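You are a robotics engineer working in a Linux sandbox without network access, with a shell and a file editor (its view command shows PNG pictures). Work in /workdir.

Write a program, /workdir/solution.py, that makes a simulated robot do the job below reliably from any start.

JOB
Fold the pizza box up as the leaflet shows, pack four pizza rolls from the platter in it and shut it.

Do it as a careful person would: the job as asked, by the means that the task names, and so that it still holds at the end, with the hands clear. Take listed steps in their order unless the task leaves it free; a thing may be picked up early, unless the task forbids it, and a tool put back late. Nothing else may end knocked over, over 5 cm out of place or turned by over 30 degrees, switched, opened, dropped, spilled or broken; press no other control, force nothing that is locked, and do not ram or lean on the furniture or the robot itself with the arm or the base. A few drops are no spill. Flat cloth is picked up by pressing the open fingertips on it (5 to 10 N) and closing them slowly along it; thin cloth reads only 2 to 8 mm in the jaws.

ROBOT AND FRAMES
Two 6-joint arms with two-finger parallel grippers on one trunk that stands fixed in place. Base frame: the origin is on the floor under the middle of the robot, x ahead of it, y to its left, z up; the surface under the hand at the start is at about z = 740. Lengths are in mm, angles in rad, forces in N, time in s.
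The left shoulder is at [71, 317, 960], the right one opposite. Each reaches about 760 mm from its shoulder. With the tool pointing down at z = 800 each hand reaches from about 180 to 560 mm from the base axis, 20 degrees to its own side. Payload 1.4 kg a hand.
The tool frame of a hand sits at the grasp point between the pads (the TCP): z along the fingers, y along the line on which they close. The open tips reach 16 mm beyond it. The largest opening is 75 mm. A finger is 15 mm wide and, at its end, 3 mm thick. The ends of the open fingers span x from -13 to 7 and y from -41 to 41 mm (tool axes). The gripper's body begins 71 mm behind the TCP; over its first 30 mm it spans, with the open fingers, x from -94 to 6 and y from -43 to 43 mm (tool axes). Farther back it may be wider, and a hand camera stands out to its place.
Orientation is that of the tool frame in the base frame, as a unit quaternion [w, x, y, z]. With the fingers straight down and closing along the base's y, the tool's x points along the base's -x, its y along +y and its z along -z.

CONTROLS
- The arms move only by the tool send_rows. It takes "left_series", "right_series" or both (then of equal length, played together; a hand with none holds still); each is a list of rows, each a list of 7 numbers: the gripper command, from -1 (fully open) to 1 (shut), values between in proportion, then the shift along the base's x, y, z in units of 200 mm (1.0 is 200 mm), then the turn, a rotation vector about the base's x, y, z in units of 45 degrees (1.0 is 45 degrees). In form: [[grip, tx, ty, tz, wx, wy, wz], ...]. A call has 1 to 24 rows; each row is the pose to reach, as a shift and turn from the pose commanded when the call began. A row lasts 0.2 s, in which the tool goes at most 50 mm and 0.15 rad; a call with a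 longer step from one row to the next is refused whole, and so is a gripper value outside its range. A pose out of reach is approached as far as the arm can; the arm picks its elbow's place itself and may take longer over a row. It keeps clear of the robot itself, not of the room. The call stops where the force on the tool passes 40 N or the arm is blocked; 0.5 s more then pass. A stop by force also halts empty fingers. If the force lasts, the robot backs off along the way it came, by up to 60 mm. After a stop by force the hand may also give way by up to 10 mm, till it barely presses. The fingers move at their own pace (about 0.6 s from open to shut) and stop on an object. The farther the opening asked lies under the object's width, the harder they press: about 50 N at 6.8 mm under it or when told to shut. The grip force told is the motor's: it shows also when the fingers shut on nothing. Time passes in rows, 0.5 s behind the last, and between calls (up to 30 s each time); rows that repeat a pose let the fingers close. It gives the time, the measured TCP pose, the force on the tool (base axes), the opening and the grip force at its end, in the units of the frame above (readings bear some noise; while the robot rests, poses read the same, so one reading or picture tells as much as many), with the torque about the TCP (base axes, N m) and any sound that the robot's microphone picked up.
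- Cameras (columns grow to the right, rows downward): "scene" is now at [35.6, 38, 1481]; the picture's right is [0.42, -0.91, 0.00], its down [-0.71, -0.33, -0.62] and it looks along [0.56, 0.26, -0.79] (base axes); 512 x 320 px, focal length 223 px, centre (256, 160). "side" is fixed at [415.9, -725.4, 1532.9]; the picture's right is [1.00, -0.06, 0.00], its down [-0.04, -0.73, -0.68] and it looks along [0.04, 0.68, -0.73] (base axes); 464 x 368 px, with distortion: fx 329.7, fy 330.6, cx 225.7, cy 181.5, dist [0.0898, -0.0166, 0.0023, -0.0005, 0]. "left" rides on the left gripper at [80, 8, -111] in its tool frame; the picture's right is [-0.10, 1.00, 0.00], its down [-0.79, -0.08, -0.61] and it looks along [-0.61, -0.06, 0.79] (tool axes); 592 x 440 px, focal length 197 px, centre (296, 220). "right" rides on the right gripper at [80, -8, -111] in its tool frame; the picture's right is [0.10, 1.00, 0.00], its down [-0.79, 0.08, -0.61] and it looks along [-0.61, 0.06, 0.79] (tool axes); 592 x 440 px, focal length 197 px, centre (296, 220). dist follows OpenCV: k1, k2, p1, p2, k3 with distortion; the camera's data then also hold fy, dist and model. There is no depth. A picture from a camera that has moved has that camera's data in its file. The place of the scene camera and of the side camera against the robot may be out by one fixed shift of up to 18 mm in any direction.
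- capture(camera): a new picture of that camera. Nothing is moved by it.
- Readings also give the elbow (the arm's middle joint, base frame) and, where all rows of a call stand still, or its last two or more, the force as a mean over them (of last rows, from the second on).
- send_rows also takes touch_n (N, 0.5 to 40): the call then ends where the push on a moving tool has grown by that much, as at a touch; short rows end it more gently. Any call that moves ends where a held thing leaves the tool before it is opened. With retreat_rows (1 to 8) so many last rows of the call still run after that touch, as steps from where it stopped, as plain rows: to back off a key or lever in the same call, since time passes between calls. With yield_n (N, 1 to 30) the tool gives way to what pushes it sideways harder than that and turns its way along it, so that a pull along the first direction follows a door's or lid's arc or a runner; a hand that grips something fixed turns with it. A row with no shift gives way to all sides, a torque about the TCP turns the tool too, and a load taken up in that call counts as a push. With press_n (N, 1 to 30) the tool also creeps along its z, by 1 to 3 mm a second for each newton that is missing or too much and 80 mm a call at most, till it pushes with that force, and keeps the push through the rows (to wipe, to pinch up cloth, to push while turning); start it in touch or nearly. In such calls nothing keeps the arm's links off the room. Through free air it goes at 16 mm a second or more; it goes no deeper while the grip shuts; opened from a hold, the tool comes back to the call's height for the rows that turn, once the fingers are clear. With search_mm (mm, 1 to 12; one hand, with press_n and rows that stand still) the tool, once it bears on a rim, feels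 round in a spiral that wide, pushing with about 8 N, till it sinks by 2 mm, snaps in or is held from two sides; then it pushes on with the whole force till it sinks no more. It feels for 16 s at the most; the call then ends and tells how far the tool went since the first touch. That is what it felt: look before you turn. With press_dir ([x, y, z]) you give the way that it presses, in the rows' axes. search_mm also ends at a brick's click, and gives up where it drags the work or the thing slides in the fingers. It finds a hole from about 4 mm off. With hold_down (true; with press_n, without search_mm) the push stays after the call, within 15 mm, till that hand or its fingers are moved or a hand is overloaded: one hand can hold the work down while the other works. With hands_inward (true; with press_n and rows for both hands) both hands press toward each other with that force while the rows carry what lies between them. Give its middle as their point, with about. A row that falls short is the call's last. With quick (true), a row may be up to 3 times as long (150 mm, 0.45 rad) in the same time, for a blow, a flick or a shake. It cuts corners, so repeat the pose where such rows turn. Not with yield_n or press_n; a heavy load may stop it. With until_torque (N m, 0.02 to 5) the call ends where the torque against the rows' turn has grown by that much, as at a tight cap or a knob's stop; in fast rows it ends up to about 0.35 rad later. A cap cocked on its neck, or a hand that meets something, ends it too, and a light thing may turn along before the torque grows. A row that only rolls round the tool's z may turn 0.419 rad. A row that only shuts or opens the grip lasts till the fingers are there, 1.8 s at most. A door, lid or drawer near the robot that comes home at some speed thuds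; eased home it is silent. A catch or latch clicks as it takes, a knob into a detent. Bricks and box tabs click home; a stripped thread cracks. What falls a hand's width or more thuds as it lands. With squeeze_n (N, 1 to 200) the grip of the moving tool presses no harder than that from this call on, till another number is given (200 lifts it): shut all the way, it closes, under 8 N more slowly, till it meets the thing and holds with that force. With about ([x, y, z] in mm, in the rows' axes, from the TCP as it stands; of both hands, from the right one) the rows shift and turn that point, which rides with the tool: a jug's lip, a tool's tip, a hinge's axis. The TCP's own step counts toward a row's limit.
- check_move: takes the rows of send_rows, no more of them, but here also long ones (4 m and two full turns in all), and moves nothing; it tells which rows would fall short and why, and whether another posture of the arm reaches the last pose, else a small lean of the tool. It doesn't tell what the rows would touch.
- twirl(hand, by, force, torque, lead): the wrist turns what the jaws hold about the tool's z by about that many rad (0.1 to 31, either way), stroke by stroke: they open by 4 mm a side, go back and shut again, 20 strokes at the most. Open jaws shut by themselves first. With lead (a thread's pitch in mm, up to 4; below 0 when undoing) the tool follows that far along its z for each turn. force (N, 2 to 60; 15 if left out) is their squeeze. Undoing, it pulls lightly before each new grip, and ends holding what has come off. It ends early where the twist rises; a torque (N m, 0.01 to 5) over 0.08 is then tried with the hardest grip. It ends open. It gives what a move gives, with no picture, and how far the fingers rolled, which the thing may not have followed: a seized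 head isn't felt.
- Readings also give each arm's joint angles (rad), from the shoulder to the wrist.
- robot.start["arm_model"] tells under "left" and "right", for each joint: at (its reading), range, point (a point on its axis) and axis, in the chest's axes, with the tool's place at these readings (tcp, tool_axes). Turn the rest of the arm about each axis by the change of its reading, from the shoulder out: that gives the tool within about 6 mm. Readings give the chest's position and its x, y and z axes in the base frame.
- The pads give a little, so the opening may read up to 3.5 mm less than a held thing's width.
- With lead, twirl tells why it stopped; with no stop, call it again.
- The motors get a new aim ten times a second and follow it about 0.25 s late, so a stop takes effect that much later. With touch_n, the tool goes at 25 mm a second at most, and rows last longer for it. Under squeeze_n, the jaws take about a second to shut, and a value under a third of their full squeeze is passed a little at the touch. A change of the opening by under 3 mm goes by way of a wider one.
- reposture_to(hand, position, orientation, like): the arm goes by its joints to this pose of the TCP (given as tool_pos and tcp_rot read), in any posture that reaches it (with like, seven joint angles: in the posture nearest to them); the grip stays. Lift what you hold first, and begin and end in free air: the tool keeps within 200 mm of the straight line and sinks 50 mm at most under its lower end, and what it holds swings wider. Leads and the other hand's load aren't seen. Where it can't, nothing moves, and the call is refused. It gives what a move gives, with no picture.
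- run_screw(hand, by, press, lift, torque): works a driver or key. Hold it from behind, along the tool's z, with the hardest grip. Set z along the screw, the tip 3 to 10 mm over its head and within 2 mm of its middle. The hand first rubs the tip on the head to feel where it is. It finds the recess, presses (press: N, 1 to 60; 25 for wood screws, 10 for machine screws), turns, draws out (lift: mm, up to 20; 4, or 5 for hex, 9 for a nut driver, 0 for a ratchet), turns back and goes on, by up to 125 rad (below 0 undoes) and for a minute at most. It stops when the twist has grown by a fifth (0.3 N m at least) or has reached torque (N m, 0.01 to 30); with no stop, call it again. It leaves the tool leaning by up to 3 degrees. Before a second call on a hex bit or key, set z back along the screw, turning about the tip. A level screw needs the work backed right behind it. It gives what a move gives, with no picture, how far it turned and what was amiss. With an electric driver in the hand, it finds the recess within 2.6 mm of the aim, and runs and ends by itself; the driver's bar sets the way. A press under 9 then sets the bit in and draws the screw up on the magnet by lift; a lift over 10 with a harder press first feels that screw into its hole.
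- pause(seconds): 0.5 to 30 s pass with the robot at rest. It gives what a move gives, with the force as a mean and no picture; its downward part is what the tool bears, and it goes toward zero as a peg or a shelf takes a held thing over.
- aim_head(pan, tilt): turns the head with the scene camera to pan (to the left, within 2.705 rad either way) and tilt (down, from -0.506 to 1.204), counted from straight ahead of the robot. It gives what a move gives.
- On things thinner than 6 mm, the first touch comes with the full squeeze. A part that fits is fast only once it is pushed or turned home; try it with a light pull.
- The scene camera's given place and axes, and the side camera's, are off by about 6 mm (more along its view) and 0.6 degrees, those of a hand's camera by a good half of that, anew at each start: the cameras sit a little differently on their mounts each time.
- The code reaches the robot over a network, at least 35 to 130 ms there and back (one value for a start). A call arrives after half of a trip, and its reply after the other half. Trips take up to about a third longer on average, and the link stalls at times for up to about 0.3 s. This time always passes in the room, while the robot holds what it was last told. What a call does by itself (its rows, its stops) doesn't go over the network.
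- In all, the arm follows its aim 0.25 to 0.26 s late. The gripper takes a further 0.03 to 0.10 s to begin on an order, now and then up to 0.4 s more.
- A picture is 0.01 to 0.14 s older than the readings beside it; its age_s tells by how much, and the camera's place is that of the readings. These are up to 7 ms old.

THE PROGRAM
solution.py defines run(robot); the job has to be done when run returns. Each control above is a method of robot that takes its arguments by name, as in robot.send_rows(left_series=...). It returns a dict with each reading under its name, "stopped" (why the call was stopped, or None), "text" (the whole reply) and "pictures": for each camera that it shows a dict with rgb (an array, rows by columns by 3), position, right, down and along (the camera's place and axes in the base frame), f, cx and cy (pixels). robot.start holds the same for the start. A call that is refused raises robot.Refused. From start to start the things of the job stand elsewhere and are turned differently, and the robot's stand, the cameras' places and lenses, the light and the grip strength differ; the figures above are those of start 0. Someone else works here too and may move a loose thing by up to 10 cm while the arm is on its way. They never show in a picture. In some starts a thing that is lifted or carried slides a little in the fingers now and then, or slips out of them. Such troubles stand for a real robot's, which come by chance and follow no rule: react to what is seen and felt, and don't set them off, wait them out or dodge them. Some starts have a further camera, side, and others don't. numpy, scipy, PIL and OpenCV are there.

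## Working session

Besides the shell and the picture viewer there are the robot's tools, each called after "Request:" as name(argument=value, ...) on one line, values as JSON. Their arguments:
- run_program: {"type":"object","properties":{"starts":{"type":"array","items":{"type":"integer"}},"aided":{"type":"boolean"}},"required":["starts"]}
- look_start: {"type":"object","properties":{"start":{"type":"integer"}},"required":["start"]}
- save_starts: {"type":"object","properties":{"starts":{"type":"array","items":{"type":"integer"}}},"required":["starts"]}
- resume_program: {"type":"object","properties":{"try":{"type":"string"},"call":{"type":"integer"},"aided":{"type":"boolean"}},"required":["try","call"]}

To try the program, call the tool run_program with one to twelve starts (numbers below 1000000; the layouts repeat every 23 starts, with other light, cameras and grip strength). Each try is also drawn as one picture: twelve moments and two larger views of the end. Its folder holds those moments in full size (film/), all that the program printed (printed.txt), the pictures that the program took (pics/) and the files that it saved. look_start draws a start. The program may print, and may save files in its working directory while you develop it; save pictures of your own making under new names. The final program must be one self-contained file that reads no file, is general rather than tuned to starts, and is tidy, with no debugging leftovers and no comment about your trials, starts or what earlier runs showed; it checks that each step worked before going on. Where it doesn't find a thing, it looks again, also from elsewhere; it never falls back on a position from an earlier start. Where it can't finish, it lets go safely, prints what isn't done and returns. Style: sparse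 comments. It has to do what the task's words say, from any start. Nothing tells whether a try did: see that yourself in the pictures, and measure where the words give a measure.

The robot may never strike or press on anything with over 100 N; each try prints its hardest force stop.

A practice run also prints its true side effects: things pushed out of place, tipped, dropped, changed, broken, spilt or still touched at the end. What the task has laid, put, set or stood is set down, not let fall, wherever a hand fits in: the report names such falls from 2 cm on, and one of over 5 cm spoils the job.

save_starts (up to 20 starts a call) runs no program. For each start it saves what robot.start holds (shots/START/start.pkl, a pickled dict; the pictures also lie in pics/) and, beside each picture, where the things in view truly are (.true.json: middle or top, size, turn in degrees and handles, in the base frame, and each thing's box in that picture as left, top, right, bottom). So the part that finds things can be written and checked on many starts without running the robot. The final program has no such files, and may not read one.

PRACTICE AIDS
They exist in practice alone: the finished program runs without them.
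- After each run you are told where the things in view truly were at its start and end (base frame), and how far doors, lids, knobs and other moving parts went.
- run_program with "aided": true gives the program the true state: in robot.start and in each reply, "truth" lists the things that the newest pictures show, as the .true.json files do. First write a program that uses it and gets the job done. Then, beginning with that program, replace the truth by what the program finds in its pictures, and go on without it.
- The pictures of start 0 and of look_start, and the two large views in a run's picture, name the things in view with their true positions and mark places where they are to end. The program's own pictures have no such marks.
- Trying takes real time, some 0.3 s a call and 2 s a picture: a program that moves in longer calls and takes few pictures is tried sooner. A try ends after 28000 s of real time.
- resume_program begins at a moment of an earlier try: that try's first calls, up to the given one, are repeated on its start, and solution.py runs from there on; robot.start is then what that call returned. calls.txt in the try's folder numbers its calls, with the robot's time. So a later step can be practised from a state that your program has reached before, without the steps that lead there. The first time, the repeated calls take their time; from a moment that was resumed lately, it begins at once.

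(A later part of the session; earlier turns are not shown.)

```bash
cd /workdir && ls && dev/s 077
```

```text
dev
pics
runs
runs_tmp
shots
solution.py
src
start0
tmp
077_start69 [find 0] [sides 16] p.nS3 p.nS15 p.nS24 shift **: the place is out of reach. @60 choose:993<approach:1001<shift:1248<settle:1289<fold:1492<sides:1513 c.nS74 shift p.fS0 p.fS7 p.fS16 c.fS84 c.nS81 [ears 157] e.fFE84 e.fBE86 e.nBE86 e.nFE86 [front 236 nS82 fS84] !272:follow:903<roll_front<front:['stopped in row 2 (left hand): the held thing left the tool; the comm !274:follow:903<roll_front<front:blocked click seat roll_front [lid_edges 292] p.fW8 p.fW20 c.fW86 p.FL9 p.FL24 c.FL56 p.nW6 p.nW22 c.nW75 s.nW93 [back_wall 423] shift [pack 451] pick carry pick carry pick carry pick carry pick carry [shut 553 BW27 nW93 fW86 FL55] swing_lid check_lid [end 602 BW27 LID94 FL85] All done. END 1000.0 

077_start73 [find 0] [sides 15] p.nS5 p.nS18 c.nS83 p.fS3 !72:pinch:1334:blocked p.fS16 c.fS85 [ears 91] shift e.fFE85 e.fBE86 e.nBE86 e.nFE87 [front 186 nS83 fS85] click seat roll_front [lid_edges 247] p.fW0 !269:pinch:1334:blocked p.fW8 p.fW20 c.fW86 p.FL20 c.FL55 p.nW17 c.nW74 s.nW93 [back_wall 364] shift [pack 387] pick carry pick carry pick carry pick carry pick carry [shut 479 BW27 nW93 fW86 FL55] swing_lid check_lid [end 525 BW27 LID94 FL85] All done. END 839.6 

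077_start75 [find 0] [sides 15] p.nS10 p.nS18 c.nS64 shift p.fS8 !86:pinch:1334:blocked p.fS16 c.fS85 s.nS83 [ears 117] e.fFE85 e.fBE86 e.nBE86 e.nFE86 [front 197 nS83 fS86] !235:follow:903<roll_front<front:['stopped in row 3 (left hand): the held thing left the tool; the comm !236:follow:903<roll_front<front:['stopped in row 3 (left hand): the held thing left the tool; the comm !237:follow:903<roll_front<front:['stopped in row 4 (left hand): the held thing left the tool; the comm !238:follow:903<roll_front<front:['stopped in row 5 (left hand): the held thing left the tool; the comm !241:follow:903<roll_front<front:['stopped in row 1 (left hand): the held thing left the tool; the comm seat roll_front click press_tabs [lid_edges 267] p.fW2 !290:pinch:1334:blocked p.fW15 c.fW86 p.FL20 c.FL55 p.nW11 p.nW24 c.nW74 s.nW94 [back_wall 384] shift [pack 409] pick carry pick carry pick carry pick carry [shut 497 BW27 nW94 fW86 FL55] swing_lid check_lid [end 546 BW27 LID94 FL86] All done. END 889.3 

077_start79 [find 0] [sides 15] p.nS22 c.nS64 shift p.fS12 !72:pinch:1334:blocked p.fS19 c.fS86 shift s.nS83 [ears 116] shift e.fFE85 e.fBE86 e.nBE86 e.nFE86 [front 212 nS83 fS86] !248:follow:903<roll_front<front:['stopped in row 2 (left hand): the held thing left the tool; the comm click seat roll_front [lid_edges 269] p.fW10 p.fW21 c.fW86 p.FL19 c.FL54 shift p.nW22 c.nW64 s.nW92 [back_wall 396] shift [pack 423] pick carry pick carry pick carry pick carry [shut 514 BW28 nW92 fW86 FL54] shift swing_lid check_lid [end 580 BW28 LID94 FL84] All done. END 906.9 

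077_start81 [find 0] [sides 15] p.nS2 p.nS14 !46:pinch:1334:40N p.nS22 c.nS81 p.fS0 p.fS0 p.fS2 !111:pinch:1334:blocked p.fS14 c.fS83 [ears 129] e.fFE85 e.fBE86 e.nBE86 e.nFE86 [front 217 nS81 fS84] click seat roll_front [lid_edges 279] p.fW0 p.fW0 p.fW0 !327:pinch:1334:blocked p.fW8 p.fW23 c.fW87 p.FL8 p.FL24 c.FL55 p.nW7 p.nW21 c.nW75 s.nW94 [back_wall 453] shift [pack 480] pick carry pick carry pick carry pick LOST72 **: the box is no longer where it was. @564 carry:1821<pack:1839 pick carry [shut 593 BW27 nW94 fW86 FL54] swing_lid check_lid [end 644 BW27 LID94 FL85] All done. END 1023.8 

077_start82 [find 0] [sides 15] p.nS4 p.nS18 c.nS80 p.fS0 p.fS4 !89:pinch:1334:blocked p.fS11 !101:pinch:1334:blocked p.fS12 p.fS23 c.fS84 [ears 133] shift e.fFE85 e.fBE86 e.nBE86 e.nFE86 [front 226 nS81 fS84] click seat roll_front [lid_edges 284] p.fW0 p.fW0 p.fW3 p.fW14 p.fW27 c.fW86 p.FL19 c.FL55 shift p.nW20 c.nW74 s.nW93 [back_wall 438] shift [pack 465] pick carry pick carry pick carry pick carry [shut 551 BW27 nW93 fW85 FL54] swing_lid check_lid [end 599 BW27 LID94 FL86] All done. END 907.6 

077_start83 [find 0] [sides 17] p.nS9 p.nS20 c.nS74 shift p.fS15 !85:pinch:1334:blocked p.fS21 c.fS84 s.nS82 [ears 117] e.fFE86 e.fBE86 e.nBE86 e.nFE86 [front 198 nS83 fS84] !237:follow:903<roll_front<front:['stopped in row 2 (left hand): the held thing left the tool; the comm !238:follow:903<roll_front<front:['stopped in row 6 (left hand): the held thing left the tool; the comm !239:follow:903<roll_front<front:['stopped in row 6 (left hand): the held thing left the tool; the comm !240:follow:903<roll_front<front:['stopped in row 6 (left hand): the held thing left the tool; the comm click seat roll_front [lid_edges 259] p.fW10 !281:pinch:1334:blocked p.fW23 c.fW86 p.FL19 c.FL55 p.nW0 p.nW0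 p.nW0 p.nW0 p.nW23 c.nW75 s.nW92 [back_wall 422] shift [pack 449] pick carry pick carry pick carry pick carry [shut 548 BW27 nW92 fW85 FL55] swing_lid check_lid [end 602 BW90 LID93 FL87] All done. END 976.8 

077_start86 [find 0] [sides 15] p.nS0 p.nS0 p.nS14 c.nS80 shift p.fS6 p.fS9 p.fS16 c.fS84 [ears 124] e.fFE85 e.fBE86 e.nBE86 e.nFE86 [front 204 nS80 fS84] !243:follow:903<roll_front<front:['stopped in row 1 (left hand): the held thing left the tool; the comm !244:follow:903<roll_front<front:['stopped in row 7 (left hand): the held thing left the tool; the comm !245:follow:903<roll_front<front:['stopped in row 6 (left hand): the held thing left the tool; the comm !246:follow:903<roll_front<front:['stopped in row 6 (left hand): the held thing left the tool; the comm click seat roll_front [lid_edges 265] p.fW4 !286:pinch:1334:blocked p.fW10 !296:pinch:1334:blocked p.fW18 c.fW85 p.FL14 c.FL52 p.nW0 p.nW3 p.nW17 c.nW76 s.nW91 [back_wall 411] shift [pack 436] pick carry pick carry pick carry pick carry [shut 524 BW26 nW91 fW85 FL51] shift swing_lid check_lid [end 583 BW26 LID94 FL85] All done. END 946.2 

077_start87 [find 0] [sides 16] p.nS4 p.nS18 c.nS74 shift p.fS5 p.fS12 !94:pinch:1334:blocked p.fS20 c.fS84 c.nS81 [ears 125] LOST23 e.fFE85 e.fBE86 e.nBE86 e.nFE86 [front 206 nS81 fS84] !246:follow:903<roll_front<front:['stopped in row 1 (left hand): the held thing left the tool; the comm click seat roll_front [lid_edges 269] p.fW4 !290:pinch:1334:blocked p.fW8 p.fW23 c.fW86 p.FL20 c.FL54 shift p.nW21 c.nW75 s.nW94 [back_wall 399] shift [pack 425] pick carry pick carry pick carry pick carry pick carry pick carry pick carry pick carry pick carry pick carry **: the rolls do not get into the box. @589 pack:1840 pick LOST67 **: the box is no longer where it was. @621 carry:1821<pack:1839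 pick !643:carry:1815<pack:['stopped in row 11 (left hand): the held thing left the tool; the com carry pick carry [shut 670 BW27 nW94 fW85 FL54] @671 choose:993<approach:1001<swing_lid:1879<shut:1927 **: the place is out of reach. @673 choose:993<approach:1001<swing_lid:1879<shut:1927 EXIT END 1072.7 

077_start89 [find 0] [sides 15] p.nS4 p.nS16 c.nS64 shift !68:pinch:1334:blocked p.fS14 c.fS84 s.nS83 [ears 98] e.fFE86 e.fBE85 e.nBE88 e.nFE85 [front 181 nS83 fS84] click seat roll_front [lid_edges 238] p.fW5 p.fW18 c.fW86 p.FL19 c.FL55 p.nW4 p.nW4 p.nW20 c.nW75 s.nW93 [back_wall 371] shift [pack 397] pick carry pick carry pick carry pick LOST62 **: the box is no longer where it was. @481 carry:1821<pack:1839 pick carry [shut 511 BW26 nW93 fW85 FL54] swing_lid check_lid [end 556 BW26 LID95 FL85] All done. END 888.6 

077_start90 [find 0] [sides 15] p.nS0 p.nS2 p.nS14 p.nS22 c.nS64 shift p.fS13 p.fS14 p.fS22 c.fS84 c.nS81 [ears 152] shift e.fFE85 e.fBE86 e.nBE86 e.nFE86 [front 240 nS81 fS84] !278:follow:903<roll_front<front:['stopped in row 2 (left hand): the held thing left the tool; the comm click seat roll_front [lid_edges 299] p.fW0 p.fW0 p.fW18 c.fW86 p.FL20 c.FL53 p.nW3 p.nW17 c.nW75 s.nW92 [back_wall 430] shift [pack 457] pick carry pick carry pick carry pick carry [shut 552 BW26 nW92 fW85 FL53] swing_lid check_lid [end 604 BW26 LID93 FL87] All done. END 935.9 

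077_start91 [find 0] [sides 15] p.nS0 p.nS3 p.nS15 p.nS22 c.nS80 shift p.fS14 !107:pinch:1334:blocked p.fS17 c.fS84 [ears 126] shift e.fFE86 e.fBE86 e.nBE86 e.nFE86 [front 215 nS80 fS84] !249:follow:903<roll_front<front:['stopped in row 2 (left hand): the held thing left the tool; the comm !250:follow:903<roll_front<front:['stopped in row 3 (left hand): the held thing left the tool; the comm click seat roll_front [lid_edges 271] p.fW3 !291:pinch:1334:blocked p.fW15 c.fW86 p.FL20 c.FL54 p.nW8 p.nW22 c.nW75 s.nW92 [back_wall 387] shift [pack 415] pick carry pick carry pick carry pick carry [shut 506 BW27 nW92 fW86 FL54] swing_lid check_lid [end 558 BW27 LID94 FL85] All done. END 886.5 
```

```bash
cd /workdir && wc -l src/*.py && cat dev/mk dev/cfg dev/exp.py
```

```text
  373 src/a_geometry.py
  415 src/b_vision.py
  344 src/c_arms.py
  845 src/d_job.py
 1977 total
#!/bin/bash
cd /workdir; cat src/[a-d]_*.py > dev/sol.py
if [ "$1" = final ]; then cp dev/sol.py solution.py; else printf "import sys; sys.path.insert(0,'/workdir/dev'); sys.dont_write_bytecode=True\nfrom exp import run\n" > solution.py; fi
python3 -c "import sys; sys.path.insert(0,'dev'); import sol"
#!/usr/bin/env python3
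import sys,json
d={}
for a in sys.argv[1:]:
    k,v=a.split('='); d[k]=int(v) if v.isdigit() and k!='ck' else v
json.dump(d,open('/workdir/dev/cfg.json','w'))
import os; os.system('/workdir/dev/mk')
if 'ck' in d:
    import glob
    for r in glob.glob(f"/workdir/runs/{d['ck']}*"): print(r,[l[:130] for l in open(r+'/out.txt') if l.startswith('MARK '+d.get('name',d['from'])+' ')])
import sys, pickle, glob, copy, json, time, traceback, numpy as np, cv2
import sol
from sol import *
np.set_printoptions(precision=1,suppress=True,linewidth=220,legacy='1.25')
SH={'right side':'nS','left side':'fS','right front ear':'nFE','left front ear':'fFE','right back ear':'nBE','left back ear':'fBE','front wall':'FW','wall top':'WT','inner wall':'IW','back wall':'BW','lid':'LID','right lid wing':'nW','left lid wing':'fW','lid flap':'FL'}
LOW={'play','move','to','stay','f','<lambda>','attempt','work','run','<listcomp>','capture','view','wrap','fit'}
def callers():
    f=sys._getframe(2); out=[]
    while f:
        if f.f_code.co_filename.endswith('sol.py') and f.f_code.co_name not in LOW: out.append(f.f_code.co_name+(f':{f.f_lineno}' if not out else ''))
        f=f.f_back
    return '<'.join(out[:3])
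class Log:
    def __init__(s,robot):
        s.r=robot; s.start=robot.start; s.Refused=robot.Refused; s.f=open('log.pkl','wb'); s.n=0; s.job=None; s.tr=open('trace.txt','w',buffering=1)
        s.th={}; s.fresh={}; s.note(robot.start); s.t0=time.process_time(); s.put('start',{},robot.start)
    def note(s,r):
        if r.get('truth'): s.fresh={t['name'].replace('pizza box ',''):t for t in r['truth']}; s.th.update(s.fresh)
    def put(s,name,kw,r):
        pickle.dump((name,kw,{k:v for k,v in r.items() if k!='pictures' or name in('capture','start')}),s.f); s.f.flush()
    def truth(s,all=False):
        D=s.th if all else s.fresh; t=s.th.get('pizza box')
        if not t: return ''
        return f"box{np.int_(t['centre'])},{t['yaw']%360-180:.0f},{t['tilt']} "+' '.join(f"{SH[n]}={t['now']:.0f}" for n,t in sorted(D.items()) if n in SH and abs(t['now'])>1.5)
    def __getattr__(s,name):
        def f(**kw):
            cpu=time.process_time()-s.t0
            try: r=getattr(s.r,name)(**kw)
            except s.Refused as e:
                print('   REFUSED',name,callers(),e); s.n+=1; raise
            s.put(name,kw,r); s.n+=1; s.note(r); j=s.job
            if name=='send_rows':
                h='left' if 'left_series' in kw else 'right'; old=j.last; j.last=r; M=j.at(h); j.last=old
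                extra=[l[:170] for l in r['text'].split('\n') if not l.startswith(('t:','left_','right_','chest','head','left joints','right joints','stops so'))]
                F=(np.array(r[h+'_force'])@j.box[:3,:3]).round()
                line=f"{s.n} t{r['t']} {callers()} {h[0]}{len(kw[h+'_series'])} {apply(M,[0,0,16])} g{r[h+'_finger_gap']}/{r[h+'_finger_force']:.0f} F{F} {s.truth()}"
                print(line,*extra,f'cpu{cpu:.0f}' if cpu>2 else '',file=s.tr)
                if extra: print('   >',s.n,r['t'],callers(),h[0],extra)
            else: print(s.n,name,kw,callers(),f'cpu{cpu:.0f}' if cpu>2 else '',file=s.tr)
            s.t0=time.process_time()
            return r
        return f
def overlay(est,view,name):
    im=cv2.resize(np.ascontiguousarray(view.picture['rgb'][...,::-1]),None,fx=2,fy=2,interpolation=cv2.INTER_CUBIC)
    _,u,n,width,free,w,J=est.expected_edges(view,est.x)
    if len(u):
        off,st,shows=view.search(u+n*width[:,None]/2,n,2+width/2,free)
        for p,a,b in zip(u,st,shows): cv2.circle(im,(int(2*p[0]+1),int(2*p[1]+1)),1,(0,255,0) if a>0 else (0,0,255) if b else (255,0,255),-1)
    cv2.imwrite(name,im[::-1,::-1])
def traced(name):
    def wrap(s,*a,**k):
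        out=getattr(Job,name)(s,*a,**k)
        print(f" {s.robot.n} t{s.last['t']:.0f} {name}",*[x for x in a if isinstance(x,(str,int,float))],'' if out is None else out,'|',s.robot.truth())
        return out
    return wrap
class Dev(Job):
    k=0; loud=0
    def fit(s,view):
        s.k+=1; A=s.est.tool(view.hand,view.q); x0=s.est.x[:3].copy(); un=dict(s.unsure); t0=time.process_time(); tried=[]
        if CFG.get('dump',1): pickle.dump((s.est,un,view.hand,view.q,view.picture,view.hidden,s.robot.fresh),open(f'v{s.k:02d}.pkl','wb'))
        upd=Estimate.updated
        def spy(e,*a,**k):
            r=upd(e,*a,**k); tried.append(r); return r
        Estimate.updated=spy
        try: ok=Job.fit(s,view)
        finally: Estimate.updated=upd
        e=s.est if ok else max(tried,key=lambda t:t[1])[0]; overlay(e,view,f'o{s.k:02d}.png')
        err={SH[n]:(e.angle(SH[n]),t['now']) for n,t in s.robot.fresh.items() if n in SH}
        bad=' '.join(f'{n}:{a:.0f}/{b:.0f}' for n,(a,b) in err.items() if abs(a-b)>4 or n in un)
        line=f"  look {s.k} {view.hand[0]} {callers()} {[round(t[1]) for t in tried]} n{e.count:.0f} s{e.share:.2f} hand{(e.tool(view.hand,view.q)-A)[:3,3]} box{(e.x[:3]-x0)*[1,1,57.3]} {bad} {'' if ok else 'LOST'}"
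        print(line,file=s.robot.tr)
        if CFG.get('loud') or not ok or len(tried)>4 or max([abs(a-b) for a,b in err.values()]+[0])>9: print(line)
        return ok
    def mark(s,name):
        d={k:v for k,v in s.__dict__.items() if k!='robot'}; d['last']={k:v for k,v in s.last.items() if k!='pictures'}
        pickle.dump((d,s.robot.n,s.robot.th),open(f'ck_{name}.pkl','wb')); print('MARK',name,s.robot.n,f"t{s.last['t']:.0f}",s.robot.truth(True))
    def steps(s):
        S=Job.steps(s); names=[f.__name__ for _,f in S]
        return S[names.index(CFG.get('from','find')):names.index(CFG.get('to','shut'))+1]
    def attempt(s,name,step):
        s.mark(step.__name__); ok=Job.attempt(s,name,step)
        if ok and step.__name__==CFG.get('to','shut'): s.mark('end')
        return ok
    def release(s):
        if sys.exc_info()[0]: print('   at',s.robot.n,'<'.join(f'{f.name}:{f.lineno}' for f in traceback.extract_tb(sys.exc_info()[2])[::-1] if f.filename.endswith('sol.py')))
        s.troubles=getattr(s,'troubles',0)+bool(sys.exc_info()[0])
        if s.troubles>CFG.get('troubles',99): raise SystemExit
        Job.release(s)
for n in 'shift drag pinch crimp squeeze ear roll_front seat press_tabs carry swing_lid check_lid pick'.split():
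    if hasattr(Job,n): setattr(Dev,n,traced(n))
CFG={}
def run(robot):
    CFG.update(json.load(open('/workdir/dev/cfg.json'))); log=Log(robot); real=sys.stdout; sys.stdout=open('out.txt','w',buffering=1)
    if 'ck' in CFG:
        d,log.n,th=min((pickle.load(open(p,'rb')) for c in CFG['ck'].split(',') for p in glob.glob(f"/workdir/runs/{c}*/ck_{CFG.get('name',CFG['from'])}.pkl")),
            key=lambda c:abs(c[0]['last']['t']-robot.start['t'])+sum(norm(np.subtract(c[0]['last'][h+'_tool_pos'],robot.start[h+'_tool_pos'])) for h in HANDS))
        print('resumed',d['last']['t'],robot.start['t'])
        j=Dev.__new__(Dev); log.start=d['last']; Job.__init__(j,log); j.__dict__.update(d); j.robot=log; log.th={**th,**log.th}; j.troubles=0
    else: j=Dev(log)
    log.job=j
    try:
        if 'code' in CFG: exec(open('/workdir/dev/'+CFG['code']).read(),{**globals(),'s':j})
        else: j.work()
    except SystemExit: print('EXIT')
    except Exception: traceback.print_exc(file=sys.stdout)
    print('END',log.n,j.last['t'],log.truth(True))
```

```bash
cd /workdir && sed -n 1,430p src/d_job.py
```

```text
# ---- The job

ALONG = {'nS': (0, -45, 45), 'fS': (0, -45, 45), 'nW': (-10, 20, -40), 'fW': (-10, 20, -40),
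         'FL': (0, -35, 35)}
PEAK = {'nS': 138, 'fS': 138, 'nW': 144, 'fW': 144, 'FL': 105}
FLIPS = (0, 1)
SPOTS = np.array([(-37, -37), (-37, 37), (37, -37), (37, 37)])
SHUT = dict(BW=89, LID=92, FL=87)
HEAD_TILT = 1.


def grasp(xy, z, yaw, tilt):
    R = rz(yaw) @ ry(-tilt) @ DOWN
    return T(R, [*xy, z] - R @ [0, 0, 12])


def rocked(deg):
    """The motion that tips the box back over its rear crease."""
    return about([-96.6, 0, 0], [0, -rad(deg), 0])


class Job(Arms):

    def __init__(self, robot):
        super().__init__(robot)
        self.bends = dict.fromkeys(HINGES, 0)
        self.head_error, self.tried = np.zeros(2), []

    # Finding things

    def overview(self, pan=0):
        for hand in HANDS:
            self.park(hand)
        self.robot.aim_head(pan=pan, tilt=HEAD_TILT)
        picture = self.capture('scene')
        return picture, T(None, [*self.head_error, 0]) @ camera_pose(picture)

    def spot_box(self, picture, C):
        score, *place = locate(picture, self.arm_mask(picture, HANDS), C, self.angles,
                               (440, -190, np.pi / 2), 266, 90)[0]
        return np.array(place) if score > .3 else None

    def read_room(self, picture, C):
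        self.est.edge = table_edge(picture, C)
        self.rolls = find_rolls(picture, C, self.est.edge)
        self.est.leaflet = leaflet_foot(picture, C, self.est.edge, self.box, self.rolls)

    def find(self):
        for pan in (0, -.4, .4):
            picture, C = self.overview(pan)
            place = self.spot_box(picture, C)
            if place is not None:
                break
        else:
            raise Stuck('the box is not to be seen')
        self.est.place(place, 20, 2.5)
        if RIGHT in self.est.eye:
            self.est.P[SHIFT[LEFT][:2], SHIFT[LEFT][:2]] += 12**2
            self.look_around(RIGHT)
            return
        self.read_room(picture, C)
        self.survey(RIGHT, [(-20, 0, 50, 0), (-130, 20, 90, 20), (-230, 30, 90, 20),
                            (-30, 30, 70, 20)])
        picture, C = self.overview()
        place = self.spot_box(picture, C)
        if place is not None and norm(self.est.x[:2] - place[:2]) < 55:
            self.head_error = self.est.x[:2] - place[:2]
            self.read_room(picture, T(None, [*self.head_error, 0]) @ C)

    def on_table(self, point):
        return apply(self.box, point)[0] > self.est.edge + 6

    # Moving the box

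    def wall(self, name, X, flip, pitch=0, lean=0, depth=22, angle=None):
        """The pose that grips a side wall."""
        angle = angle or self.est.angle(name)
        return finger(self.crease(name), X if name == 'nS' else -X, *polar(48.3 - depth, angle),
                      angle + lean, 0, flip, pitch)

    def grip(self, hand, M, gap=30):
        self.exact(hand, M, gap)
        self.to(hand, M, 0, squeeze_n=200)
        self.stay(hand, 1)
        return self.jaws(hand) > .8

    def let_go(self, hand, M, gap=30, lift=50):
        self.to(hand, M, gap)
        self.to(hand, raised(M, lift))

    def off_wall(self, name):
        """The motion that slips the open fingers off a side wall."""
        return T(None, self.crease(name)[:3, :3] @ [0, *polar(45, self.est.angle(name))])

    def take_wall(self, name, M):
        gap = np.clip(self.est.angle(name) / 2, 28, 42)
        self.exact(RIGHT, self.off_wall(name) @ M, gap, 2.5)
        return self.grip(RIGHT, M, gap)

    def way_to(self, goal):
        return between(np.eye(4), inv(self.box) @ goal, 15, .06)

    def shift(self, goal):
        """Slides the box toward a pose by one of its side walls."""
        self.park(LEFT)
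        way = self.way_to(goal)
        options = product((1, .5), self.walls(), (-40, 30), FLIPS, (0, -20, 20), (0, 10, 25))

        def poses(part, *option):
            M, last = self.wall(*option, depth=24), int(part * (len(way) - 1))
            return [self.off_wall(option[0]) @ M, M, way[last // 2] @ M, way[last] @ M]

        def cost(part, name, X, flip, pitch, lean):
            return 2 - 2 * part + .3 * (name == 'fS') + X / 400 + abs(pitch) / 100 + lean / 50

        part, *option = self.approach(RIGHT, 30, options, poses, cost, gap=30)
        M, way = self.wall(*option, depth=24), self.way_to(goal)
        held, motion = self.take_wall(option[0], M), np.eye(4)
        if held:
            start = self.at(RIGHT)
            self.move(RIGHT, [(X @ M, 0) for X in way[:int(part * (len(way) - 1)) + 1]])
            motion = self.at(RIGHT) @ inv(start)
        self.move(RIGHT, [(motion @ M, 30)] * 2 + [(motion @ self.off_wall(option[0]) @ M, 30)])
        self.est.x[:3] = x_y_yaw(self.box @ motion)
        self.est.shake(6, 4)
        self.look(RIGHT)

    def drag(self, goal):
        """Draws the flat blank toward a pose under the open fingertips."""
        def poses(X, Y, azimuth):
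            M = over(X, Y, 3, azimuth)
            return [raised(M, 40), M, T(None, shift) @ M]

        shift = (inv(self.box) @ goal)[:3, 3]
        shift *= min(1, 90 / (norm(shift) + 1))
        places = product((0, -60, 60, -200), (0, 45), range(0, 360, 45))
        options = [o for o in places if self.on_table([o[0], o[1] + 40, 0])]
        _, M, end = poses(*self.approach(RIGHT, 75, options, poses, gap=75))
        self.exact(RIGHT, raised(M, 8), 75, 2)
        self.move(RIGHT, [(M, 75, [0, 0, -n]) for n in (0, 5, 10)]
                  + [(X, 75, [0, 0, -10]) for X in between(M, end, 12, 1)])
        self.to(RIGHT, raised(self.at(RIGHT), 45))
        self.est.x[:2] += (self.box[:3, :3] @ shift)[:2] * .7
        self.est.shake(20, 5)
        self.look(RIGHT)

    def stand(self, x, y=-190, front=200):
        """A pose for the box near x and y: safely on the table, its front clear of the platter."""
        x = max(x, self.est.edge + 55)
        y = min([y] + [b - 76 - front for a, b in self.rolls if abs(a - x) < 165 and b > 0])
        return T(rz(90), [x, y, self.box[2, 3]])

    def settle(self, goal, mm=14):
        for k in range(5):
            if apart(self.box, goal, mm + 2 * k, rad(4)) < 1:
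                return
            self.shift(goal)
        raise Stuck('the box does not stay where it is put')

    # Creasing the sides, the wings and the flap

    def pinch_pose(self, name, x, flip, inside, phi, gap):
        """The inner fingertip stands on the card inside the crease."""
        return finger(self.crease(name), x, -inside, 1.5, phi, gap, flip, 0, -1)

    def pins(self, name, inside):
        return [(x, flip) for x, flip in product(ALONG[name], FLIPS)
                if self.on_table(apply(self.crease(name), [x, -inside, 0]))]

    def pinch_plan(self, name):
        inside = min(68 - WIDTH[name], 22)

        def poses(*option):
            M = self.pinch_pose(name, *option, inside, 86, 73)
            return [raised(M, 45), M, self.pinch_pose(name, *option, inside, 118, 50)]

        return self.pins(name, inside), poses, lambda x, flip: abs(x) / 200

    def pinch(self, name):
        """Lifts a flat panel: one finger pins the card, the other rolls the panel's edge up."""
        k = sum(tried == name for tried, _ in self.tried)
        phi, margin = (86, 85.2, 86.8, 84.5, 87.5)[k % 5], (6, 6, 11)[k % 3]
        options, poses, cost = self.pinch_plan(name)
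        option = self.approach(RIGHT, 73, options, poses,
                               lambda *o: cost(*o) + self.tried.count((name, o)) / 6, gap=70)
        self.tried.append((name, option))
        start, inside = self.est.angle(name), min(74 - margin - WIDTH[name], 22)
        span = WIDTH[name] * np.cos(rad(start)) + inside
        wide, tight, side = span + margin, WIDTH[name] - 13, -(-1)**option[1]
        force = self.crease(name)[:3, :3] @ [0, -3, -21]

        def pose(phi, gap):
            return self.pinch_pose(name, *option, inside, phi, gap)

        self.exact(RIGHT, raised(pose(phi, wide), 10), wide, 1)
        press = [(pose(phi, wide), wide, k * force, side * wide / 2) for k in (0, .15, .4, .7, 1)]
        shut = [(pose(phi, span), tight, force, side * span / 2)] * 3
        roll = [(pose(a, span - (a - 87)**2 / 200), tight, force, side * span / 2)
                for a in np.linspace(phi, 118, 6)[1:]]
        if (self.move(RIGHT, [(raised(pose(phi, wide), 4), wide)] + press)
                and self.move(RIGHT, shut, squeeze_n=13)):
            self.move(RIGHT, roll, step=49, turn=.149)
        held = self.jaws(RIGHT) > tight + 4
        if held:
            self.wait(4)
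        self.to(RIGHT, self.at(RIGHT), wide)
        self.to(RIGHT, raised(pose(112, wide), 50), squeeze_n=200)
        self.est.shake(3, 1)
        self.expect(**{name: (start - 3, max(start + 4, 18 * held), start + (27 if held else 15))})
        self.look(RIGHT)

    def crimp_pose(self, name, x, flip, pitch, angle, phi, depth, gap):
        """The outer finger lies under the panel's edge, with so much of it beyond the edge."""
        tip = polar(WIDTH[name], angle) - polar(depth, phi) + polar(1.5, phi - 90)
        return finger(self.crease(name), x, *tip, phi, gap, flip, pitch, 1)

    def crimp_depth(self, name, start, phi):
        return min((WIDTH[name] * np.sin(rad(start)) - .5) / np.sin(rad(phi)), 18)

    def crimp_plan(self, name, turns):
        start, peak = max(self.est.angle(name), 15), PEAK[name]

        def poses(x, flip, pitch, phi, turn):
            depth = self.crimp_depth(name, start, phi)
            out = [self.crimp_pose(name, x, flip, pitch, a, max(a, phi), depth, 20)
                   for a in (start, 90, turn)]
            return [drawn_back(out[0], 38)] + out

        def cost(x, flip, pitch, phi, turn):
            return abs(x) / 200 + abs(pitch) / 150 + phi / 45 - turn / 40 + .8 * (turn < peak)

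        return (product(ALONG[name], FLIPS, (0, -20, 20, -40),
                        sorted({max(phi, start) for phi in (55, 70, 84)}), turns), poses, cost)

    def crimp(self, name):
        """Grips a lifted panel, bends it far over and holds it there; False if the fingers missed."""
        peak = PEAK[name]
        turns = [peak] if name == 'FL' else [peak + 8, peak + 4, peak, 128, 112, 96]
        *place, phi, turn = self.approach(RIGHT, 30, *self.crimp_plan(name, turns), skip=branch(name))
        start, seconds = max(self.est.angle(name), 12), .5 if name == 'FL' else 10
        phi = max(phi, start)
        depth = self.crimp_depth(name, start, phi)
        gap = min(depth * np.tan(rad(phi - start)) + 3, .8 * WIDTH[name])

        def pose(angle, gap=3):
            return self.crimp_pose(name, *place, angle, max(angle, phi), depth, gap)

        wide = T(None, self.crease(name)[:3, :3] @ [0, *polar(3, phi - 90)]) @ pose(start, gap + 7)
        self.exact(RIGHT, drawn_back(wide, depth + 8), gap + 7)
        self.to(RIGHT, wide, step=5)
        self.exact(RIGHT, wide, gap + 7, 1.3)
        self.move(RIGHT, [(pose(start, gap), 0)] * 2, squeeze_n=200)
        held, rest = self.jaws(RIGHT) > .8, lasting(turn, seconds + .5)
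        if held:
            held = self.move(RIGHT, [(pose(a), 0) for a in np.linspace(start, turn, 12)[1:]])
            self.wait(seconds)
            held, back = held and .8 < self.jaws(RIGHT) < 5, max(rest, phi - 10)
            self.move(RIGHT, [(pose(a), 0) for a in np.linspace(turn, back, 6)[1:]])
            self.let_go(RIGHT, pose(back), 25, 45)
        else:
            self.to(RIGHT, drawn_back(pose(start, gap), 45), 30)
        self.est.shake(8, 3)
        self.expect(**{name: (rest - 21, rest, rest + 3) if held else (0, start, 81)})
        self.bends[name] += held and turn >= peak
        self.look(RIGHT)
        return held

    def squeeze_span(self, name):
        """How far a standing panel's edge lies outside its crease, and the pinning finger inside."""
        edge = WIDTH[name] * np.cos(rad(max(self.est.angle(name), 55))) + 1.5
        return edge, min(68 - edge, 42)

    def squeeze_plan(self, name):
        inside = self.squeeze_span(name)[1]

        def poses(*option):
            M = self.pinch_pose(name, *option, inside, 95, 75)
            return [raised(M, 60), M, self.pinch_pose(name, *option, inside, 122, 50)]

        return self.pins(name, inside), poses, lambda x, flip: abs(x) / 200

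    def squeeze(self, name, top=122):
        """Pins the card inside a standing panel and shuts the jaws to lay the panel nearly flat."""
        option = self.approach(RIGHT, 75, *self.squeeze_plan(name), gap=70)
        (edge, inside), peak = self.squeeze_span(name), PEAK[name] + 14
        touch = inside + edge - 5
        end = ((1.5 + inside * np.sin(rad(peak)) + 1.5 * np.cos(rad(peak)))
               / np.sin(rad(peak - top + 90)))

        def row(phi, gap, share=1, inward=2):
            force = self.crease(name)[:3, :3] @ [0, -inward, -22] * share
            return (self.pinch_pose(name, *option, inside, phi, gap), gap, force,
                    -(-1)**option[1] * gap / 2)

        self.exact(RIGHT, raised(row(95, 75)[0], 10), 75, 2)
        roll = zip(np.linspace(95, top, 6), np.linspace(70, touch, 6))
        shut = np.linspace(touch - 4, end - 1.5, max(int((touch - end - 3) / 4), 2))
        done = (self.move(RIGHT, [row(95, 75, k) for k in (0, .3, .65, 1)], squeeze_n=200)
                and self.move(RIGHT, [row(*r) for r in roll])
                and self.move(RIGHT, [row(top, gap, 1, 6) for gap in shut]))
        if done:
            self.wait(8)
            self.bends[name] += 1
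        self.move(RIGHT, [row(top, gap, done) for gap in np.linspace(end + 5, touch, 5)]
                  + [row(100, 70)[:2]])
        self.to(RIGHT, raised(row(95, 70)[0], 60))
        self.est.shake(4, 2)
        rest = lasting(PEAK[name] if name in ('nS', 'fS') else peak, 8)
        self.expect(**{name: (rest - 45, rest, rest + 4)})
        self.look(RIGHT)

    def creased(self, name):
        """The oftener a panel has been bent all the way, the less its looks count."""
        short = lasting(PEAK[name], 1 if name == 'FL' else 10) - self.est.angle(name)
        return self.bends[name] and short < 2 + 4 * self.bends[name]

    def access(self, plan, **room):
        """How well the right hand gets at a place, up to 0.6."""
        (options, poses, _), top = plan, -1
        for option in options:
            if top < .6:
                top = max(top, self.rate(RIGHT, poses(*option), **room))
        return min(top, .6)

    def ease(self, name, box):
        """With the box at this pose: how well the fingers get at a panel for each stage left."""
        kept, self.est = self.est, copy.deepcopy(self.est)
        self.est.place(x_y_yaw(box), 1, 1)
        angle, rates = self.est.angle(name), []
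        if angle < 15:
            rates.append(self.access(self.pinch_plan(name), gap=70))
        if angle < 58 or name == 'FL':
            rates.append(self.access(self.crimp_plan(name, [105]), skip=branch(name)))
        if name != 'FL':
            rates.append(max(self.access(self.crimp_plan(name, [PEAK[name]]), skip=branch(name)),
                             self.access(self.squeeze_plan(name), gap=70) - .3))
        self.est = kept
        return np.array(rates)

    def best_stand(self, name):
        goals = [self.stand(x, y, 100 if self.est.locked else 200)
                 for x, y in product(range(355, 480, 12), (-190, -160))]
        rates = [self.ease(name, goal) for goal in goals]
        rates = np.reshape([r[0] + r.min() / 2 for r in rates], (-1, 2))
        rates[1:-1] = (rates[:-2] + 2 * rates[1:-1] + rates[2:]) / 4
        away = [abs(goal[0, 3] - 390) + abs(goal[1, 3] + 190) for goal in goals]
        return goals[np.argmax(rates.ravel() - np.divide(away, 600))]

    def walls(self):
        return [name for name in ('nS', 'fS') if self.est.angle(name) > 33]

    def fold(self, name, enough):
        """Works on a panel, as suits its angle, till that is enough."""
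        for k in range(20):
            if enough(name):
                return
            self.park(LEFT)
            rates = self.ease(name, self.box)
            if self.walls() and (rates[0] < .1 or k == 0 and rates.min() < .25):
                self.settle(self.best_stand(name), 7)
            angle = self.est.angle(name)
            if angle < 15:
                self.pinch(name)
            elif angle > 58 and name != 'FL' and (self.bends[name] % 2 or self.access(
                    self.crimp_plan(name, [PEAK[name]]), skip=branch(name)) < .1):
                self.squeeze(name)
            elif not self.crimp(name) and self.est.angle(name) < 30:
                self.pinch(name)
        raise Stuck('a panel does not stay folded')

    def sides(self):
        for _ in range(5):
            if self.walls():
                break
            rate, name = max((self.ease(name, self.box)[:2].min(), name) for name in ('nS', 'fS'))
            if rate > 0:
                self.fold(name, lambda name: self.walls())
            else:
                self.drag(self.best_stand('fS'))
        for name in sorted(('nS', 'fS'), key=self.est.angle):
            self.fold(name, self.creased)

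    def lid_edges(self):
        """The flap gets a light crease only: its spring is what holds the shut lid."""
        for name in ('fW', 'FL', 'nW'):
            self.fold(name, self.creased)

    # The ears

    def ear_pose(self, name, flip, angle, wall=90):
        side, end = 1 if name[0] == 'n' else -1, 1 if name[1] == 'F' else -1
        y, z = polar(31.4, wall)
        R = rz(90 - 90 * end - side * end * angle)
        hinge = [end * 93.3, side * (91.6 + y), z + 1.5]
        return T(R @ rz(180 * flip) @ DOWN, hinge + R @ [45 if flip else 37, 0, 16])

    def ear_plan(self, name):
        """The fingers come down astride the ear, turned ahead by a lead that spares the wrist."""
        def poses(flip, lead, top):
            start, wall = self.est.angle(name), self.est.angle(name[0] + 'S')
            swing = [self.ear_pose(name, flip, a) for a in np.linspace(start + lead, top, 9)]
            astride = T(swing[0][:3, :3], self.ear_pose(name, flip, start, wall)[:3, 3])
            return [raised(astride, 40), astride] + swing

        return (product(FLIPS, (0, 8, 16, 24, 32, 40), (162, 155, 148, 140)), poses,
                lambda flip, lead, top: lead / 100 - top / 50)

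    def ear(self, name):
        def swing(a, b):
            return self.move(RIGHT, [(self.ear_pose(name, flip, angle), 0) for angle in
                                     np.linspace(a, b, int(abs(b - a) / 8) + 2)[1:]], turn=.149)

        options, poses, cost = self.ear_plan(name)
        flip, lead, top = self.approach(RIGHT, 32, options, poses, cost)
        start, astride = self.est.angle(name), poses(flip, lead, top)[1]
        rest = start + lead
        self.exact(RIGHT, raised(astride, 24), 32, 2)
        self.to(RIGHT, astride, step=15)
        held = self.grip(RIGHT, self.ear_pose(name, flip, rest, self.est.angle(name[0] + 'S')), 32)
        if held:
            if swing(rest, top):
                self.wait(1)
                self.bends[name] += self.jaws(RIGHT) > .8
            rest = lasting(top)
            swing(top, rest)
        self.let_go(RIGHT, self.ear_pose(name, flip, rest, 86), 26, 40)
        self.est.shake(4, 2)
        self.expect(**{name: (rest - 18, rest, rest + 9) if held else (start - 9, start, rest + 9)})
        self.look(RIGHT)
```

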